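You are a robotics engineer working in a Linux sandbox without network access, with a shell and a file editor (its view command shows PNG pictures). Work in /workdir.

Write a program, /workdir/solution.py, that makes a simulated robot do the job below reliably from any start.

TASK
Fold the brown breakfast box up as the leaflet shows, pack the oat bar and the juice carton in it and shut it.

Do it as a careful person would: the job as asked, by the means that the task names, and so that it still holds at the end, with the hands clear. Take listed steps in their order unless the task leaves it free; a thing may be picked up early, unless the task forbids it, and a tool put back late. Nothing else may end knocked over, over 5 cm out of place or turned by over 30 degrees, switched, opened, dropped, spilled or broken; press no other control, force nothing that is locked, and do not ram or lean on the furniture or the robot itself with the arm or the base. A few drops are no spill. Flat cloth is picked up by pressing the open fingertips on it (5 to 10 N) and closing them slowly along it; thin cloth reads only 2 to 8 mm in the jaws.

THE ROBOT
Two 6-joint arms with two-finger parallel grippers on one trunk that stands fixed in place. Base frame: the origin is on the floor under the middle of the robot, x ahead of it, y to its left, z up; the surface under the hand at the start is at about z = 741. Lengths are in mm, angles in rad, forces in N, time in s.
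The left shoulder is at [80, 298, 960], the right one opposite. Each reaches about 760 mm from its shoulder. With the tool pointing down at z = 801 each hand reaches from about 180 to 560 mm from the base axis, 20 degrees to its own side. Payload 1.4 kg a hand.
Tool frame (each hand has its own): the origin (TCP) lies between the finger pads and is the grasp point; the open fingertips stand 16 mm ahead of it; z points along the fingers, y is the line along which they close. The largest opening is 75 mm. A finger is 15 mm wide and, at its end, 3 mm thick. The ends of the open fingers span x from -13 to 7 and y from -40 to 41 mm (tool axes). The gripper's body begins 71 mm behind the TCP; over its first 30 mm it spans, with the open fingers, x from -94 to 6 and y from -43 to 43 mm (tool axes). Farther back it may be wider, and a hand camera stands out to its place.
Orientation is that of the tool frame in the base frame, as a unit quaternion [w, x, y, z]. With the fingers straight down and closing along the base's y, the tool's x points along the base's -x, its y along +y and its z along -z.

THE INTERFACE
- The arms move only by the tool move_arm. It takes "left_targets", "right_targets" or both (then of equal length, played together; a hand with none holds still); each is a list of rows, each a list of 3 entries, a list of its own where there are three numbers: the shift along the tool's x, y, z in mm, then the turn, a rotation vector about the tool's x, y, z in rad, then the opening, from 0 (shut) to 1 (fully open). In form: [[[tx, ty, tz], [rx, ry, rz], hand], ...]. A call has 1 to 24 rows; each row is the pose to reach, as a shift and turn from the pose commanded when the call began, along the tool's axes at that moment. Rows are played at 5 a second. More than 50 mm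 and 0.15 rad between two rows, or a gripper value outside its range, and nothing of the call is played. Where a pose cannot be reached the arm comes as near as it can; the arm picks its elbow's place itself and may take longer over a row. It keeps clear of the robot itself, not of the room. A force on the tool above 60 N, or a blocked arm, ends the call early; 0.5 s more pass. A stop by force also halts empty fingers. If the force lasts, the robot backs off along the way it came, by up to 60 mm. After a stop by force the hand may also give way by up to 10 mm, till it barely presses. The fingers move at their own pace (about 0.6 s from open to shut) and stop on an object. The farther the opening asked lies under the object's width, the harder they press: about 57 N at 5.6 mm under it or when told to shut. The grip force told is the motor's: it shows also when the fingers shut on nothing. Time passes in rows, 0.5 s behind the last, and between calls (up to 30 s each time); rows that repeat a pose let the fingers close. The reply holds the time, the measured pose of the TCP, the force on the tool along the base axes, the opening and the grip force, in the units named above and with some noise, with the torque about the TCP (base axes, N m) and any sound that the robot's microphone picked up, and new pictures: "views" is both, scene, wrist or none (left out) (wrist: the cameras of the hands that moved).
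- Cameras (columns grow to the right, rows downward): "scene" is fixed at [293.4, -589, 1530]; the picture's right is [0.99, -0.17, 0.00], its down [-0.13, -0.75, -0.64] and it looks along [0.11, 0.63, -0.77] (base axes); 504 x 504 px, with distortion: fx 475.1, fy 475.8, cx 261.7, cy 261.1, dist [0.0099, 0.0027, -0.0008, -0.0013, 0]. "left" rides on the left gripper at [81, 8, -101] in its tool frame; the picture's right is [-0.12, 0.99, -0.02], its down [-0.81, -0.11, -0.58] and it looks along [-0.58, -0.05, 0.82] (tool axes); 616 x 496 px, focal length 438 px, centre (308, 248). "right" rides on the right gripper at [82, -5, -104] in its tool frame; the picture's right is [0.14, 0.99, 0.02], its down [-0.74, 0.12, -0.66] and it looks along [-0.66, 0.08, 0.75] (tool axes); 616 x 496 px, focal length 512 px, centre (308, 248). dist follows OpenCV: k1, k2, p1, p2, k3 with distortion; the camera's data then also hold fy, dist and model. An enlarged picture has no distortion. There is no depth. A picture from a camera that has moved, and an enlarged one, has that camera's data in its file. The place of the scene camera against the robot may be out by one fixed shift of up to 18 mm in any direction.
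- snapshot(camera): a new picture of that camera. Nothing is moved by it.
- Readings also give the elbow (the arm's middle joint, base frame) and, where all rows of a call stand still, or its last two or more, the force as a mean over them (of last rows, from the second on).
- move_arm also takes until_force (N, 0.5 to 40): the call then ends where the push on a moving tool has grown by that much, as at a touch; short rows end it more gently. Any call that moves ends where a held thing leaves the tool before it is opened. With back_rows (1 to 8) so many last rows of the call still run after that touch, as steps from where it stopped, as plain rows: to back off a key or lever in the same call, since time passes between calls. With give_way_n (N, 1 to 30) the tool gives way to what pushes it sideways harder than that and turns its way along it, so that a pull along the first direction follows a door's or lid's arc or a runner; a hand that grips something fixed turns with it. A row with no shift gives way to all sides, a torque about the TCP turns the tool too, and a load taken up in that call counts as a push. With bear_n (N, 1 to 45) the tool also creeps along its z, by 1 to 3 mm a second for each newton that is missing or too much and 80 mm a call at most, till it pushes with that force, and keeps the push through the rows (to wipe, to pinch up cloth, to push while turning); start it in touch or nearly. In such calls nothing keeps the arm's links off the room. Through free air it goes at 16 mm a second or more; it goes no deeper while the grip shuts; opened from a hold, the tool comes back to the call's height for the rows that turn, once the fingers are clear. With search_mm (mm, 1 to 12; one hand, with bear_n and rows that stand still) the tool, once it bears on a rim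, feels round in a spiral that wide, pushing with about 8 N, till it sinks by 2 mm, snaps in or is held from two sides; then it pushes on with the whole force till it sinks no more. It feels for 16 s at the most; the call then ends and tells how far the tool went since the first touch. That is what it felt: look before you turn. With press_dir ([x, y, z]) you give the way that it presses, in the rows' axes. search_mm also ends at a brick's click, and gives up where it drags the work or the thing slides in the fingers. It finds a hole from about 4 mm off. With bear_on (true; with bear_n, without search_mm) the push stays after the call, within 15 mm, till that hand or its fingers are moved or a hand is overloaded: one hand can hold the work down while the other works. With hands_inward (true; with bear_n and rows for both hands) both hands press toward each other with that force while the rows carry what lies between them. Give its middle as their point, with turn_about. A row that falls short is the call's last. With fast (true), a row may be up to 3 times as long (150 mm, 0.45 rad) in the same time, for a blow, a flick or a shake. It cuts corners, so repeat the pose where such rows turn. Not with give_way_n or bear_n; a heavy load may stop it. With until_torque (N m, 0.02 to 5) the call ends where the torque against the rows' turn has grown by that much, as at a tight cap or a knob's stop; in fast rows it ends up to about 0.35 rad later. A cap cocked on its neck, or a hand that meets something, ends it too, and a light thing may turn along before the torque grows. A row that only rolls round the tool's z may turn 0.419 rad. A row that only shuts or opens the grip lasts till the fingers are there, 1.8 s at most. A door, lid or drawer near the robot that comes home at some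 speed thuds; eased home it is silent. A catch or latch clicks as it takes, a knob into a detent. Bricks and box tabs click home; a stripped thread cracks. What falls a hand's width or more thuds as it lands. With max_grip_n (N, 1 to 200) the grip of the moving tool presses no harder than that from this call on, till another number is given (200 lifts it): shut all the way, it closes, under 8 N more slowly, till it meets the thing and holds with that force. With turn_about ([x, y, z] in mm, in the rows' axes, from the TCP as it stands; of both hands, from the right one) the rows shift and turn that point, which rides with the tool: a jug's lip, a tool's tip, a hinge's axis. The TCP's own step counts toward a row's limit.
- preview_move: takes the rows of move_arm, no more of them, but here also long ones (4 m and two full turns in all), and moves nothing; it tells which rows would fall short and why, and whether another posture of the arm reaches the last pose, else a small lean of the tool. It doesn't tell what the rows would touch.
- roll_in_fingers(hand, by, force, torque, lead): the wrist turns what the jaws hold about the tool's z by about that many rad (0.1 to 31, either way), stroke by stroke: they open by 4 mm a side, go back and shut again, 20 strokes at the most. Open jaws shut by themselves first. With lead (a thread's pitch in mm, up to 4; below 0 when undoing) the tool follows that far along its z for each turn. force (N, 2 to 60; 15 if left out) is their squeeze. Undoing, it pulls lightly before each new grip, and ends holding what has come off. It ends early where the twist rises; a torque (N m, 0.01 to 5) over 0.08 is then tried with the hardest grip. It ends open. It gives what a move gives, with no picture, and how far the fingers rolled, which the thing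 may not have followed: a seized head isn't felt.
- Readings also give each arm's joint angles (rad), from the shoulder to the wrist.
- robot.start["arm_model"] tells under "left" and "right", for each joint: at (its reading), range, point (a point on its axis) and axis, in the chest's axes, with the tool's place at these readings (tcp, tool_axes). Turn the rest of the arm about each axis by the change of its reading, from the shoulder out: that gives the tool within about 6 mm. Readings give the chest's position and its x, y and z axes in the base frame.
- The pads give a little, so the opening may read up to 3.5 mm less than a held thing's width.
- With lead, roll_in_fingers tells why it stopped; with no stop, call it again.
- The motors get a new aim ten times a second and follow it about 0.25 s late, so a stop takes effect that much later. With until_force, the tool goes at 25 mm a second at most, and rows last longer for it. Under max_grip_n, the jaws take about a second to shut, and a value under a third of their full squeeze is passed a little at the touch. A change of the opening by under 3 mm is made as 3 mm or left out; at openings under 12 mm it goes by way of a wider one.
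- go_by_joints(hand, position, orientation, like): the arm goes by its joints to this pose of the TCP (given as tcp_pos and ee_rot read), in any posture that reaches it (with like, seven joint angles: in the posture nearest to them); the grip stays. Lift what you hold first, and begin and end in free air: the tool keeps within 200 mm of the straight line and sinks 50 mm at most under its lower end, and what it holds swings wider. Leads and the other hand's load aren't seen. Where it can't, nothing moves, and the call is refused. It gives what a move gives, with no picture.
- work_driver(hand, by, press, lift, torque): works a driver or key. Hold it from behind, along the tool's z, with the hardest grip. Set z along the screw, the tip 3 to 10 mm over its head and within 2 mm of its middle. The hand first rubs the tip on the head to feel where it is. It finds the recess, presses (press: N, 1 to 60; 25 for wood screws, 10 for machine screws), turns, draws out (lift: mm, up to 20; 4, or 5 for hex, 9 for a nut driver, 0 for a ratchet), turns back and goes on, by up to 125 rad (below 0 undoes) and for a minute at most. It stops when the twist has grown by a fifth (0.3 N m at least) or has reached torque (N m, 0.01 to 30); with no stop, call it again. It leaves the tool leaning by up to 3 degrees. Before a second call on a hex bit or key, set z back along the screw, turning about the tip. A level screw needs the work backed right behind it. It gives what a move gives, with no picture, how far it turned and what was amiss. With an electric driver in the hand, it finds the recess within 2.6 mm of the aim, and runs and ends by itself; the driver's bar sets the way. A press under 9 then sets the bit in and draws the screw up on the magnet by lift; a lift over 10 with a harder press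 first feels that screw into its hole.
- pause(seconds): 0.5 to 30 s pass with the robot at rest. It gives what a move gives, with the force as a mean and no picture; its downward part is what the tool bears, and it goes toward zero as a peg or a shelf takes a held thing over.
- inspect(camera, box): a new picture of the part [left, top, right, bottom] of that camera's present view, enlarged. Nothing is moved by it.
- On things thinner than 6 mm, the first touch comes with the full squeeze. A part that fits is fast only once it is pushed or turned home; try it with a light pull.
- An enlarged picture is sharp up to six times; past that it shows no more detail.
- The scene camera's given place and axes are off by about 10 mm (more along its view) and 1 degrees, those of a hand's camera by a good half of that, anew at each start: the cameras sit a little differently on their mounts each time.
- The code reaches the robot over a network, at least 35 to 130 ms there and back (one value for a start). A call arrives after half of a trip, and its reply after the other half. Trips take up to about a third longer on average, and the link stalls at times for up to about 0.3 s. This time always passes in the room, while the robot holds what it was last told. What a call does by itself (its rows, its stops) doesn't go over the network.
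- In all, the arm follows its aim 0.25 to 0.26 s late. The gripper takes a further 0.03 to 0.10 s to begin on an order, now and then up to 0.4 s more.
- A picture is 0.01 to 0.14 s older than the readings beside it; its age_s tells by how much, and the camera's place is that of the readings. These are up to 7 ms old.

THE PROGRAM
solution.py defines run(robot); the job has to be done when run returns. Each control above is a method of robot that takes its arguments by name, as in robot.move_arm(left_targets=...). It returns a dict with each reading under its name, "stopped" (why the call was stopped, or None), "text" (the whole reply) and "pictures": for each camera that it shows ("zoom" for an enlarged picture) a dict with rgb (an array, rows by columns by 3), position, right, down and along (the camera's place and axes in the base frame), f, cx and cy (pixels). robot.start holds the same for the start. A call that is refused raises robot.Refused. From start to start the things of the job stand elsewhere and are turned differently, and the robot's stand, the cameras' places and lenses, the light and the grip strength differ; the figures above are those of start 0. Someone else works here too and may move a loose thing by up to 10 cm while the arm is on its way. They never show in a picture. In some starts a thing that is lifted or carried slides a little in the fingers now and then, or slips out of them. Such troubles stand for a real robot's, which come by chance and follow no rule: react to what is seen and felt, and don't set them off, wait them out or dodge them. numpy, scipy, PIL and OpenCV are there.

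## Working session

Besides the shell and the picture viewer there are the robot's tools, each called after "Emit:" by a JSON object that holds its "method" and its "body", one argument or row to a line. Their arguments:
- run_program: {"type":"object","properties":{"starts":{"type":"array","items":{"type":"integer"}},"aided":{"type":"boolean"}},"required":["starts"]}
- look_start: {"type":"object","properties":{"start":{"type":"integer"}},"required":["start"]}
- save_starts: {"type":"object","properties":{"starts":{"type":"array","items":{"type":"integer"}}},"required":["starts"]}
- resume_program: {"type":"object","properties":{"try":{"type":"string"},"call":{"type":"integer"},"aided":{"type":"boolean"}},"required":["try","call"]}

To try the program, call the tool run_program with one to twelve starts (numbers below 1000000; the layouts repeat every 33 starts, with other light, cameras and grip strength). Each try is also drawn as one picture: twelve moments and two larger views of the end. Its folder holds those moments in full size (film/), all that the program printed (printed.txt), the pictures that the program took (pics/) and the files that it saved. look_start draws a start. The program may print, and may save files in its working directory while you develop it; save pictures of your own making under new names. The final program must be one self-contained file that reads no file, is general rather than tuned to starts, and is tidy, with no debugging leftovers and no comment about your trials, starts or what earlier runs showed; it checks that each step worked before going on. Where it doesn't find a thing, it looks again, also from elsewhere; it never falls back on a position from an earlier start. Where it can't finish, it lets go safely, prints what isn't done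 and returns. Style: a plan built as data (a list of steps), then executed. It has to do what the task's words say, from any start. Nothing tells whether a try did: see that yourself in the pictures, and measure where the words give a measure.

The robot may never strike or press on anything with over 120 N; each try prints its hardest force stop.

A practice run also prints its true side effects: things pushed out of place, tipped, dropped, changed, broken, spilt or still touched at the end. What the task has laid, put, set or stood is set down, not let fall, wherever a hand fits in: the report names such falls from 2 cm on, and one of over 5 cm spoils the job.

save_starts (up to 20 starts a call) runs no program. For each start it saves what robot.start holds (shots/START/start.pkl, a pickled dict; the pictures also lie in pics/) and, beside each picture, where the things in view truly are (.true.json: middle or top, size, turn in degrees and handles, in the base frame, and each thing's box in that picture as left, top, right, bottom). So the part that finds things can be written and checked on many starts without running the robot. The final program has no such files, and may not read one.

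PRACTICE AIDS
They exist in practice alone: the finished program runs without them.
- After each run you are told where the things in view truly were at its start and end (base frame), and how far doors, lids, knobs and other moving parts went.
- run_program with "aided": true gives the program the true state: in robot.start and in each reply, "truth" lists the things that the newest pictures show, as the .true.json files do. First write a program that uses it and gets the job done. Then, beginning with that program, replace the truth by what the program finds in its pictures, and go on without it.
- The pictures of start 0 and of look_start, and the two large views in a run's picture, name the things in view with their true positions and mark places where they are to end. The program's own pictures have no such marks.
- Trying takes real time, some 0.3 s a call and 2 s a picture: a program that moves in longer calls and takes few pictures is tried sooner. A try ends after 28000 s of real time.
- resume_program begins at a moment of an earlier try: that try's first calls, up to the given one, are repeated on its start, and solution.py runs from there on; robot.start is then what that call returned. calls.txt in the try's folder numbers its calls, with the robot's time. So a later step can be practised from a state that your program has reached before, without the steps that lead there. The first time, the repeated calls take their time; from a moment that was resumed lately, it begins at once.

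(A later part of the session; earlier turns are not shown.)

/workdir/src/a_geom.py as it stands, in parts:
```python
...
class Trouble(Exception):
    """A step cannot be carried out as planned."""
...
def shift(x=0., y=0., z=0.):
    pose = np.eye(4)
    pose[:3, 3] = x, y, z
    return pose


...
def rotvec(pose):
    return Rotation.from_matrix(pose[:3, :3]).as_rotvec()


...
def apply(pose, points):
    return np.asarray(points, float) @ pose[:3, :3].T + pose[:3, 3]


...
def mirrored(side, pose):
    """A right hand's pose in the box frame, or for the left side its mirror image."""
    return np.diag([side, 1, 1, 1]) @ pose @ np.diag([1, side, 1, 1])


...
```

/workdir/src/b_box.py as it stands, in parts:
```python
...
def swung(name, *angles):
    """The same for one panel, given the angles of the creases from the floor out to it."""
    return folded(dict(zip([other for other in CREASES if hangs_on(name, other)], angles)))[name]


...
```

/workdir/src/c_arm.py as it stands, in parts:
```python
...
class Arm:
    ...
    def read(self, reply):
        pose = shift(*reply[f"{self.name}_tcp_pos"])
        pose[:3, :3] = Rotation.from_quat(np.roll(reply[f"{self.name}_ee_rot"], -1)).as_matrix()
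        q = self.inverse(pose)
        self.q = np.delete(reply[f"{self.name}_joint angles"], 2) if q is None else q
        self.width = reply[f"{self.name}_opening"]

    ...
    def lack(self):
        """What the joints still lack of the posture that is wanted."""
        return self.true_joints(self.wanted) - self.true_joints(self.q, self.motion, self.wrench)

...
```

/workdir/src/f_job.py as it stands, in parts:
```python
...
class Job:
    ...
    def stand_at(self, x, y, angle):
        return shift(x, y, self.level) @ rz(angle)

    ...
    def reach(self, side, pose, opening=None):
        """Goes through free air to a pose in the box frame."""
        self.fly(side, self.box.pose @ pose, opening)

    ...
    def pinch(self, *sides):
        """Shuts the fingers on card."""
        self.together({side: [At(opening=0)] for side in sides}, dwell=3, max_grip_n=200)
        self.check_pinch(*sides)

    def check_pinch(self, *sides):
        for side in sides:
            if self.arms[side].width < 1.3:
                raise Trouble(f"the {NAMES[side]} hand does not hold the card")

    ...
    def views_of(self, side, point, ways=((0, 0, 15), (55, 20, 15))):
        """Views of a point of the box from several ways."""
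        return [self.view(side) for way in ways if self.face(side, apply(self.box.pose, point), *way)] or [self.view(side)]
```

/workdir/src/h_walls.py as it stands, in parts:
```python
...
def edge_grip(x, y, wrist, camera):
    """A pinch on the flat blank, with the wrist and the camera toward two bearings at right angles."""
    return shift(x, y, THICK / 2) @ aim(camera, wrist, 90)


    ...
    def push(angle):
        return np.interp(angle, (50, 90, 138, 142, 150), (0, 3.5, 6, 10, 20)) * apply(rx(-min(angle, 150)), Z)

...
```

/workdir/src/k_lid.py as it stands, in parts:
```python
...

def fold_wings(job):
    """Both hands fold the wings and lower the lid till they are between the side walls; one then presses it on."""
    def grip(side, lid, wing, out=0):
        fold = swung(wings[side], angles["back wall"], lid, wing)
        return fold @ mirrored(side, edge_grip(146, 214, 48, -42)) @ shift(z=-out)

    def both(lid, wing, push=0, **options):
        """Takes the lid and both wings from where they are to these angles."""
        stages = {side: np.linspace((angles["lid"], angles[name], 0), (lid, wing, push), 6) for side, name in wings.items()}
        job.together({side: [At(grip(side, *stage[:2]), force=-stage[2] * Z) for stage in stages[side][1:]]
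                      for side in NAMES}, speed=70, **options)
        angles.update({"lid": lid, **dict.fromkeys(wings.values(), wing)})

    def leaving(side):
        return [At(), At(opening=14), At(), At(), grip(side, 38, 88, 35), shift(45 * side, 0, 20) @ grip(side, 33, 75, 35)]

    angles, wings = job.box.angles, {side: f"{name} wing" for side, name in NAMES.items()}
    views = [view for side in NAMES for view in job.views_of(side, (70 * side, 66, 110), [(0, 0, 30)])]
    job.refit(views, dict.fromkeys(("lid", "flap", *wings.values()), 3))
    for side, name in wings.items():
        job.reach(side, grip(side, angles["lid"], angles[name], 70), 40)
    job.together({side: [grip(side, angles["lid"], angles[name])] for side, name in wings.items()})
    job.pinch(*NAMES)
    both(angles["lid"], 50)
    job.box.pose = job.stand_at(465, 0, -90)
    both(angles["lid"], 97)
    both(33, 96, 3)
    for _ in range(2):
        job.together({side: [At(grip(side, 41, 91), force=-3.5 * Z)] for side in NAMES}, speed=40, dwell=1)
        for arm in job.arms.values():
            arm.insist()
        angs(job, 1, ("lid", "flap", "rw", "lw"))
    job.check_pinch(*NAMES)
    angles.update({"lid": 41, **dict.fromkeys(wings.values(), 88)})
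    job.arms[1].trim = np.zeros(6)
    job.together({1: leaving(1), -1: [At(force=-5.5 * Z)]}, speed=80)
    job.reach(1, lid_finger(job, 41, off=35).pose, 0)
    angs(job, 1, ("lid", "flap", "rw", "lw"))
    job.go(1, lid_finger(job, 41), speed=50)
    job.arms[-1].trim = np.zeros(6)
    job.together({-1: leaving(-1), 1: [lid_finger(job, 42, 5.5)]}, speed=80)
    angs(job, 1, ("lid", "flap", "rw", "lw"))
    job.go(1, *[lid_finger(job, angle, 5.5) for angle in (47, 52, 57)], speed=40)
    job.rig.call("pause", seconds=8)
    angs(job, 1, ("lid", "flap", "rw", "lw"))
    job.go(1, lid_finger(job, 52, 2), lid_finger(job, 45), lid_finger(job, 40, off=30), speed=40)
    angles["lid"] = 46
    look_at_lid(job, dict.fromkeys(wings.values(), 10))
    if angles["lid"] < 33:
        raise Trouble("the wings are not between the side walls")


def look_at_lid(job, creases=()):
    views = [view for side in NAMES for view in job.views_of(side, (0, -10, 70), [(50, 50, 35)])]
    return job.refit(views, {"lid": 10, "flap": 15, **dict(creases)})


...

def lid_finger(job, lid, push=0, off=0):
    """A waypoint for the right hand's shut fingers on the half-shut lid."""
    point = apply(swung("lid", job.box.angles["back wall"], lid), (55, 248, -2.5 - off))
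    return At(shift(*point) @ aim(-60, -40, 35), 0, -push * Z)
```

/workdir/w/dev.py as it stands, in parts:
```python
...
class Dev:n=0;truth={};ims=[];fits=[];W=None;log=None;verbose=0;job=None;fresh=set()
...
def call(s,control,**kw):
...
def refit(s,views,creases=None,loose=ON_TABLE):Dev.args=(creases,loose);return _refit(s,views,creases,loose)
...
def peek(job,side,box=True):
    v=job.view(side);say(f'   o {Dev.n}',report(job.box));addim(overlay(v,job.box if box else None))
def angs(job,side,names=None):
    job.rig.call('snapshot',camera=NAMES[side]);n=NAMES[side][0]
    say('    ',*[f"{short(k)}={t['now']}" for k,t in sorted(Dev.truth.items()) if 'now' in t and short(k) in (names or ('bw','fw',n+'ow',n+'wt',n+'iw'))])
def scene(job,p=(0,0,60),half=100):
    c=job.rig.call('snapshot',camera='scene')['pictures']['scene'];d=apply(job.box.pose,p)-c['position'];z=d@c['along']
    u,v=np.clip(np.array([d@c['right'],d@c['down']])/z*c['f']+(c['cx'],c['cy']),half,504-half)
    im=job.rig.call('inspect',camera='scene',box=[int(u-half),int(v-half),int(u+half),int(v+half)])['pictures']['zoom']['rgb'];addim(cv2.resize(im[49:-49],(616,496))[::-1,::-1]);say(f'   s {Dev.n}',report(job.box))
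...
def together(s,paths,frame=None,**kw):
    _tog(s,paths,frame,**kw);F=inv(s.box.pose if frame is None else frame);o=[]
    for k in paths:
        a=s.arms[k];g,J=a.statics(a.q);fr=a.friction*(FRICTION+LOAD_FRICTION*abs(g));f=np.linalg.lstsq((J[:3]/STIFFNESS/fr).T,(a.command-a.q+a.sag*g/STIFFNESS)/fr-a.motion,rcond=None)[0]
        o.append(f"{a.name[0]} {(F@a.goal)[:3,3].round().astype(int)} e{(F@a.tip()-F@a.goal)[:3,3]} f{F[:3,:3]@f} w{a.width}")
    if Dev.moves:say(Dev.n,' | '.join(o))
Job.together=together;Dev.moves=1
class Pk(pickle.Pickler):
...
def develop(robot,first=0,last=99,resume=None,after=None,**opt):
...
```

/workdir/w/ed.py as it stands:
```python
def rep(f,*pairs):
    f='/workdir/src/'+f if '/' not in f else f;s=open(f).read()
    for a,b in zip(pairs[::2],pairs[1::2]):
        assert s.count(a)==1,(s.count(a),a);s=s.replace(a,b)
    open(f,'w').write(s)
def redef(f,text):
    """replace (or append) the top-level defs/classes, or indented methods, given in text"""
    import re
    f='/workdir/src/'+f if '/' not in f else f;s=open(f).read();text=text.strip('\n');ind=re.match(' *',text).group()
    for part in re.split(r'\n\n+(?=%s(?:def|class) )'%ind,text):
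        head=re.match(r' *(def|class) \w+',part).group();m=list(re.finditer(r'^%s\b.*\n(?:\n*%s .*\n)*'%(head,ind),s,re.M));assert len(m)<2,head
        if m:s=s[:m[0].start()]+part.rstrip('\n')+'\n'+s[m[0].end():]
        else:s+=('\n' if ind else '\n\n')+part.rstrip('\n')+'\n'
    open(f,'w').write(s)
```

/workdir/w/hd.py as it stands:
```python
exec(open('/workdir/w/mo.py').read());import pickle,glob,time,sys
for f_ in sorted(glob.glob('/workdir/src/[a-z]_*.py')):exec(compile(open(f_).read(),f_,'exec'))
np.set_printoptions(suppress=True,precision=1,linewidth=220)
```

```bash
cd /workdir && cat > /tmp/e.py <<'EOF'
exec(open('/workdir/w/ed.py').read())
s=open('/workdir/src/k_lid.py').read()
a=s.index('def lid_finger');b=s.index('def look_at_lid');s=s[:a]+s[b:];open('/workdir/src/k_lid.py','w').write(s)
redef('k_lid.py','''
def fold_wings(job):
    """Both hands fold the wings and lower the lid till they are between the side walls; one then presses it on."""
    def grip(side, lid, wing, out=0):
        fold = swung(wings[side], angles["back wall"], lid, wing)
        return fold @ mirrored(side, edge_grip(146, 214, 47, -43)) @ shift(z=-out)

    def both(lid, wing, push=(0, 0)):
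        """Takes the lid and both wings from where they are to these angles."""
        stages = {side: np.linspace((angles["lid"], angles[name], push[0]), (lid, wing, push[1]), 5)
                  for side, name in wings.items()}
        job.together({side: [At(grip(side, *stage[:2]), force=-stage[2] * Z) for stage in stages[side]]
                      for side in NAMES}, speed=70)
        angles.update({"lid": lid, **dict.fromkeys(wings.values(), wing)})

    def leaving(side):
        return [At(), At(opening=14), At(), At(), grip(side, 38, 88, 35), shift(45 * side, 0, 20) @ grip(side, 33, 75, 35)]

    def on_flap(lid, push=0, off=0):
        point = apply(swung("flap", angles["back wall"], lid, angles["flap"]), (35, 281, -2 - off))
        return At(shift(*point) @ aim(-60, -30, 35), 0, -push * Z)

    angles, wings = job.box.angles, {side: f"{name} wing" for side, name in NAMES.items()}
    views = [view for side in NAMES for view in job.views_of(side, (70 * side, 66, 110), [(0, 0, 30)])]
    job.refit(views, dict.fromkeys(("lid", "flap", *wings.values()), 3))
    for side, name in wings.items():
        job.reach(side, grip(side, angles["lid"], angles[name], 70), 40)
    job.together({side: [grip(side, angles["lid"], angles[name])] for side, name in wings.items()})
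    job.pinch(*NAMES)
    both(angles["lid"], 50)
    job.box.pose = job.stand_at(465, 0, -90)
    both(angles["lid"], 96)
    both(34, 96, (2, 4.5))
    both(42, 91, (4.5, 4.5))
    job.check_pinch(*NAMES)
    angles.update({"lid": 38, **dict.fromkeys(wings.values(), 88)})
    job.together({1: leaving(1), -1: [At(force=-7 * Z)]}, speed=80)
    job.reach(1, on_flap(38, off=35).pose, 0)
    angs(job, 1, ("lid", "flap", "rw", "lw"))
    job.go(1, on_flap(38), speed=50)
    job.together({-1: leaving(-1), 1: [on_flap(42, 6.5)]}, speed=80)
    angs(job, 1, ("lid", "flap", "rw", "lw"))
    job.go(1, *[on_flap(angle, 6.5) for angle in (47, 52, 57)], speed=40)
    job.rig.call("pause", seconds=8)
    angs(job, 1, ("lid", "flap", "rw", "lw"))
    job.go(1, on_flap(52, 2), on_flap(45), on_flap(40, off=30), speed=40)
    angles["lid"] = 46
    look_at_lid(job, dict.fromkeys(wings.values(), 6))
    if angles["lid"] < 33:
        raise Trouble("the wings are not between the side walls")
''')
EOF
python /tmp/e.py
cat > w/lg <<'EOF'
#!/bin/bash
n=$(ls /workdir/runs | tail -1 | cut -c1-3)
for f in /workdir/runs/${RUN:-$n}*/log.txt; do echo $f | cut -d/ -f4; grep -v '^\[' $f | sed -n "/${1:-.}/,${2:+/$2/}$([ -z "$2" ] && echo '$')p" | sed -E 's/ +/ /g; s/\[ /[/g; s/ [rl](wt|iw)=(89|9[01])\([89][0-9]\)//g' | cut -c1-170; done
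EOF
cat > w/tl <<'EOF'
#!/bin/bash
n=$(ls /workdir/runs | tail -1 | cut -c1-3)
for f in /workdir/runs/${RUN:-$n}*/log.txt; do echo -n "$(echo $f | cut -d/ -f4) "; grep '^==' $f | tail -3 | awk '{printf "%s%s ",$2,$3}'; echo; grep -h -B${1:-4} 'RETRY' $f | sed -E 's/ +/ /g; s/\[ /[/g; s/ [rl](wt|iw)=(89|9[01])\([89][0-9]\)//g' | cut -c1-170; done
EOF
cat > solution.py <<'EOF'
exec(open('/workdir/w/dev.py').read())
TRIES=1
def run(robot):develop(robot,first=20,resume=('087_start1',438),keep=1)
EOF
```

```text
(no output)
```

Emit:
{"method": "resume_program", "body": {
  "try": "087_start1",
  "call": 438,
  "aided": true
}}

```text
start 1: the program ran to its end; ended at 1140 s after 41 calls; force stops 0; side effects: none; picture: runs/089_start1/film.png
truly, at the start (base frame, mm): brown breakfast box middle [406.0, 180.0, 744.0], turned -158.0 degrees; oat bar middle [510.0, 419.0, 751.0], turned -18.0 degrees; brown breakfast box inside top [408.0, 176.0, 746.0], turned -158.0 degrees; juice carton middle [273.0, -47.0, 758.0], turned -89.0 degrees; brown breakfast box right lid wing middle [367.0, -53.0, 744.0], turned to 0.0 degrees (shut 90.0, open 0.0); brown breakfast box right front ear middle [244.0, 222.0, 744.0], turned to -0.0 degrees (shut 90.0, open 0.0); brown breakfast box tuck flap middle [517.0, -95.0, 744.0], turned to -0.0 degrees (shut 90.0, open 0.0); brown breakfast box front wall middle [369.0, 273.0, 744.0], turned to 0.0 degrees (shut 90.0, open 0.0); brown breakfast box lid middle [481.0, -6.0, 744.0], turned to 0.0 degrees (shut 90.0, open 0.0)
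truly, at the end (base frame, mm): brown breakfast box middle [484.0, -5.0, 744.0], turned -98.0 degrees; juice carton middle [457.0, -56.0, 761.0], turned -8.0 degrees; brown breakfast box right lid wing middle [471.0, -102.0, 842.0], turned to 88.1 degrees (shut 90.0, open 0.0); brown breakfast box left lid wing middle [497.0, 92.0, 842.0], turned to 88.1 degrees (shut 90.0, open 0.0); brown breakfast box right wall top middle [470.0, -110.0, 814.0], turned to 82.7 degrees (shut 90.0, open 0.0); brown breakfast box left wall top middle [497.0, 99.0, 814.0], turned to 84.3 degrees (shut 90.0, open 0.0); brown breakfast box tuck flap middle [427.0, 2.0, 903.0], turned to 48.5 degrees (shut 90.0, open 0.0); brown breakfast box left front ear middle [461.0, 104.0, 778.0], turned to 89.6 degrees (shut 90.0, open 0.0); brown breakfast box right front ear middle [433.0, -105.0, 778.0], turned to 89.6 degrees (shut 90.0, open 0.0); brown breakfast box right outer wall middle [469.0, -113.0, 779.0], turned to 89.6 degrees (shut 90.0, open 0.0); brown breakfast box right inner wall middle [470.0, -106.0, 780.0], turned to 96.6 degrees (shut 90.0, open 0.0); brown breakfast box left outer wall middle [498.0, 102.0, 779.0], turned to 89.6 degrees (shut 90.0, open 0.0); brown breakfast box left inner wall middle [497.0, 95.0, 780.0], turned to 95.1 degrees (shut 90.0, open 0.0); brown breakfast box lid middle [503.0, -8.0, 859.0], turned to 43.9 degrees (shut 90.0, open 0.0); brown breakfast box front wall middle [417.0, 3.0, 779.0], turned to 89.5 degrees (shut 90.0, open 0.0); brown breakfast box back wall middle [549.0, -14.0, 779.0], turned to 91.1 degrees (shut 90.0, open 0.0)
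truly, parts that move: brown breakfast box right lid wing turns from 90 (shut) to 0 (open) degrees: 0 at the start, 0 to 96.4 on the way, 88.1 at the end; brown breakfast box right front ear turns from 90 (shut) to 0 (open) degrees: -0 at the start, -0 to 89.6 on the way, 89.6 at the end; brown breakfast box tuck flap turns from 90 (shut) to 0 (open) degrees: -0 at the start, -0 to 54.2 on the way, 48.5 at the end; brown breakfast box front wall turns from 90 (shut) to 0 (open) degrees: 0 at the start, 0 to 89.5 on the way, 89.5 at the end; brown breakfast box lid turns from 90 (shut) to 0 (open) degrees: 0 at the start, -4.4 to 62.4 on the way, 43.9 at the end; brown breakfast box left inner wall turns from 90 (shut) to 0 (open) degrees: 95.5 at the start, 95 to 95.8 on the way, 95.1 at the end; brown breakfast box left outer wall turns from 90 (shut) to 0 (open) degrees: 90.3 at the start, 89.6 to 90.3 on the way, 89.6 at the end; brown breakfast box left front ear turns from 90 (shut) to 0 (open) degrees: 89.8 at the start, 89.6 to 89.9 on the way, 89.6 at the end
Could not tuck the flap in (attempt 1): the left arm cannot reach [590.  18. 831.].
TROUBLE 479 could not tuck the flap in ['carry_out:45']
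```

```bash
cd /workdir && w/lg '^462'
```

```text
089_start1
462 r [92 -16 110] e[-0. 0.1 5. ] f[-0.5 2.5 -6.2] w2.1 | l [-92 -16 110] e[1.2 0.1 5.2] f[0.4 2.7 -6.4] w2.1
463 r [96 -21 97] e[-0.2 -0.2 5.5] f[-0.5 2.9 -6.9] w2.1 | l [-96 -21 97] e[1.7 1. 5.9] f[0.3 2. -6.3] w2.1
464 r [161 -47 141] e[4. 2.4 5.1] f[-1. 0.5 -0.8] w14.3 | l [-96 -21 97] e[1.8 0.7 6.3] f[0.5 2.8 -9.4] w2.1
 flap=38.1 lw=91.0 lid=35.4 rw=87.3
468 r [35 -26 180] e[-3.5 2.1 3.7] f[0.3 0.1 -0.6] w0.0
469 l [-161 -47 141] e[-0.4 1.5 7.1] f[2.3 8.6 -5.3] w14.0 | r [35 -33 173] e[2.7 -0.3 -3.8] f[1.3 -1.4 -3.1] w0.0
 flap=47.1 lw=88.1 lid=43.9 rw=88.1
471 r [35 -56 143] e[13. -18. -23.] f[0.3 0.3 -1.5] w0.0
 flap=54.2 lw=88.6 lid=62.4 rw=88.6
474 r [35 -26 206] e[-1.1 0.9 1.5] f[0.3 -0.1 0.3] w0.0
 # 479 0.81/567 moved [5. 19.4 -0.8] -7.8 ERR [-0.9 -2.1 -0.8] -0.2 bw=91 lid=45(44) rw=81(88) lw=97(88)
== 479: 22 tuck the flap in
RETRY 479 the left arm cannot reach [590. 18. 831.] ['tuck_flap:176', 'reach:40', 'fly:36']
TROUBLE 479 could not tuck the flap in ['carry_out:45']
```

```bash
cd /workdir && cat > /tmp/e.py <<'EOF'
exec(open('/workdir/w/ed.py').read())
rep('/workdir/w/dev.py',""" w{a.width}")
""",""" w{a.width}"+(f" rot{np.degrees(rotvec(F@a.tip()@inv(F@a.goal)))}\\n     q{a.q} lack{(a.lack()*1e3).round()} lead{((a.command-a.q)*1e3).round()} m{a.motion}\\n" if Dev.joints else ''))
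""","Dev.moves=1","Dev.moves=1;Dev.joints=0")
EOF
python /tmp/e.py
cat > solution.py <<'EOF'
exec(open('/workdir/w/dev.py').read())
TRIES=1
_cp=Job.check_pinch
def cp(s,*a):
    _cp(s,*a)
    if Dev.n>460:scene(s,(60,-90,50),80);peek(s,1);peek(s,-1);raise Trouble('x')
Job.check_pinch=cp
def run(robot):develop(robot,first=21,resume=('089_start1',450),joints=1)
EOF
```

```text
(no output)
```

Emit:
{"method": "resume_program", "body": {
  "try": "089_start1",
  "call": 450,
  "aided": true
}}

```text
start 1: the program ran to its end; ended at 1099 s after 17 calls; force stops 0; side effects: togo right dust is still touched; togo left dust is still touched; picture: runs/090_start1/film.png
truly, at the start (base frame, mm): brown breakfast box middle [406.0, 180.0, 744.0], turned -158.0 degrees; oat bar middle [510.0, 419.0, 751.0], turned -18.0 degrees; brown breakfast box inside top [408.0, 176.0, 746.0], turned -158.0 degrees; juice carton middle [273.0, -47.0, 758.0], turned -89.0 degrees; brown breakfast box right lid wing middle [367.0, -53.0, 744.0], turned to 0.0 degrees (shut 90.0, open 0.0); brown breakfast box right front ear middle [244.0, 222.0, 744.0], turned to -0.0 degrees (shut 90.0, open 0.0); brown breakfast box tuck flap middle [517.0, -95.0, 744.0], turned to -0.0 degrees (shut 90.0, open 0.0); brown breakfast box front wall middle [369.0, 273.0, 744.0], turned to 0.0 degrees (shut 90.0, open 0.0); brown breakfast box lid middle [481.0, -6.0, 744.0], turned to 0.0 degrees (shut 90.0, open 0.0)
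truly, at the end (base frame, mm): brown breakfast box middle [462.0, 2.0, 744.0], turned -91.0 degrees; oat bar middle [509.0, 43.0, 754.0], turned -91.0 degrees; brown breakfast box inside top [466.0, 2.0, 746.0], turned -91.0 degrees; juice carton middle [435.0, -50.0, 761.0], turned 0.0 degrees; brown breakfast box right lid wing middle [466.0, -95.0, 851.0], turned to 90.0 degrees (shut 90.0, open 0.0); brown breakfast box left lid wing middle [468.0, 98.0, 851.0], turned to 92.9 degrees (shut 90.0, open 0.0); brown breakfast box right wall top middle [460.0, -103.0, 814.0], turned to 82.7 degrees (shut 90.0, open 0.0); brown breakfast box left wall top middle [463.0, 107.0, 814.0], turned to 84.3 degrees (shut 90.0, open 0.0); brown breakfast box right front ear middle [424.0, -103.0, 778.0], turned to 89.6 degrees (shut 90.0, open 0.0); brown breakfast box right inner wall middle [460.0, -99.0, 780.0], turned to 96.6 degrees (shut 90.0, open 0.0); brown breakfast box left inner wall middle [463.0, 103.0, 780.0], turned to 95.1 degrees (shut 90.0, open 0.0); brown breakfast box right outer wall middle [460.0, -106.0, 779.0], turned to 89.6 degrees (shut 90.0, open 0.0); brown breakfast box left outer wall middle [463.0, 111.0, 779.0], turned to 89.6 degrees (shut 90.0, open 0.0); brown breakfast box lid middle [488.0, 2.0, 866.0], turned to 35.2 degrees (shut 90.0, open 0.0); brown breakfast box tuck flap middle [420.0, 3.0, 926.0], turned to 38.5 degrees (shut 90.0, open 0.0); brown breakfast box front wall middle [395.0, 3.0, 779.0], turned to 89.5 degrees (shut 90.0, open 0.0)
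truly, parts that move: brown breakfast box right lid wing turns from 90 (shut) to 0 (open) degrees: 0 at the start, 0 to 94.7 on the way, 90 at the end; brown breakfast box right front ear turns from 90 (shut) to 0 (open) degrees: -0 at the start, -0 to 89.6 on the way, 89.6 at the end; brown breakfast box tuck flap turns from 90 (shut) to 0 (open) degrees: -0 at the start, -0 to 44.2 on the way, 38.5 at the end; brown breakfast box front wall turns from 90 (shut) to 0 (open) degrees: 0 at the start, 0 to 89.5 on the way, 89.5 at the end; brown breakfast box lid turns from 90 (shut) to 0 (open) degrees: 0 at the start, -4.2 to 35.2 on the way, 35.2 at the end; brown breakfast box left inner wall turns from 90 (shut) to 0 (open) degrees: 95.5 at the start, 95 to 95.8 on the way, 95.1 at the end; brown breakfast box left outer wall turns from 90 (shut) to 0 (open) degrees: 90.3 at the start, 89.6 to 90.3 on the way, 89.6 at the end; brown breakfast box left front ear turns from 90 (shut) to 0 (open) degrees: 89.8 at the start, 89.6 to 89.9 on the way, 89.6 at the end
Could not fold the wings into the box (attempt 1): x.
TROUBLE 467 could not fold the wings into the box ['carry_out:45']
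```

```bash
cd /workdir && w/lg '^461'
```

```text
090_start1
461 r [92 18 149] e[0.2 2.1 1.9] f[0.1 -1.5 1.9] w2.1 rot[0.2 0.1 1.2]
 q[0.6 0.4 1.8 0.3 2. 0.6] lack[7. 6. -4. 14. 16. 25.] lead[14. 30. -28. 40. 33. 38.] m[1. 1. -1. 1. 1. 1.]
 | l [-92 18 149] e[-2.4 4.5 2.4] f[0.2 -1.9 1.8] w2.1 rot[0.7 0.3 -0.6]
 q[0.6 0.4 1.8 0.4 2. 0.5] lack[8. 2. -1. 17. 2. 24.] lead[15. 26. -26. 40. 18. 41.] m[1. 1. -1. 1. 1. 1.]

462 r [92 -16 110] e[-1.7 -0.6 5.1] f[-0.7 4.5 -6.9] w2.1 rot[0.5 -0.2 -0.4]
 q[0.8 0.4 2.5 -1. 2.4 0.4] lack[-10. 13. 6. -14. -18. 2.] lead[-3. 53. 31. 48. -21. -13.] m[1. 1. 1. -1. 1. -1.]
 | l [-92 -16 110] e[-0.2 1.2 5.8] f[0.7 2.6 -6.8] w2.1 rot[0.9 -0.6 0.9]
 q[0.8 0.5 2.5 -1. 2.4 0.3] lack[-4. 8. 3. 4. -20. -5.] lead[3. 48. 31. 59. -26. -24.] m[1. 1. 1. -1. 1. -1.]

463 r [96 -21 97] e[-1.9 -0.6 5.5] f[-0.4 3.7 -7.1] w2.1 rot[-0.6 -0.1 -0.5]
 q[0.8 0.6 2.6 -1.5 2.4 0.2] lack[-8. 4. -1. 21. -15. -12.] lead[-1. 44. 20. 87. -40. -25.] m[1. 1. 1. -1. -1. -1.]
 | l [-96 -21 97] e[0.2 1.2 6.6] f[0.6 2.2 -6.5] w2.1 rot[0.8 -1.3 0.9]
 q[0.8 0.7 2.6 -1.5 2.3 0.1] lack[-3. 7. 1. 15. -17. -13.] lead[4. 47. 24. 78. -42. -30.] m[1. 1. 1. -1. -1. -1.]

 s 465 ERR [1.1 0.7 0. ] 0.7 lid=42(35) flap=45(38)
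 o 466 ERR [1.1 0.7 0. ] 0.7 lid=42(35) flap=45(38)
 o 467 ERR [1.2 0.7 0. ] 0.7 lid=42(35) flap=45(38)
RETRY 467 x ['fold_wings:60']
TROUBLE 467 could not fold the wings into the box ['carry_out:45']
```

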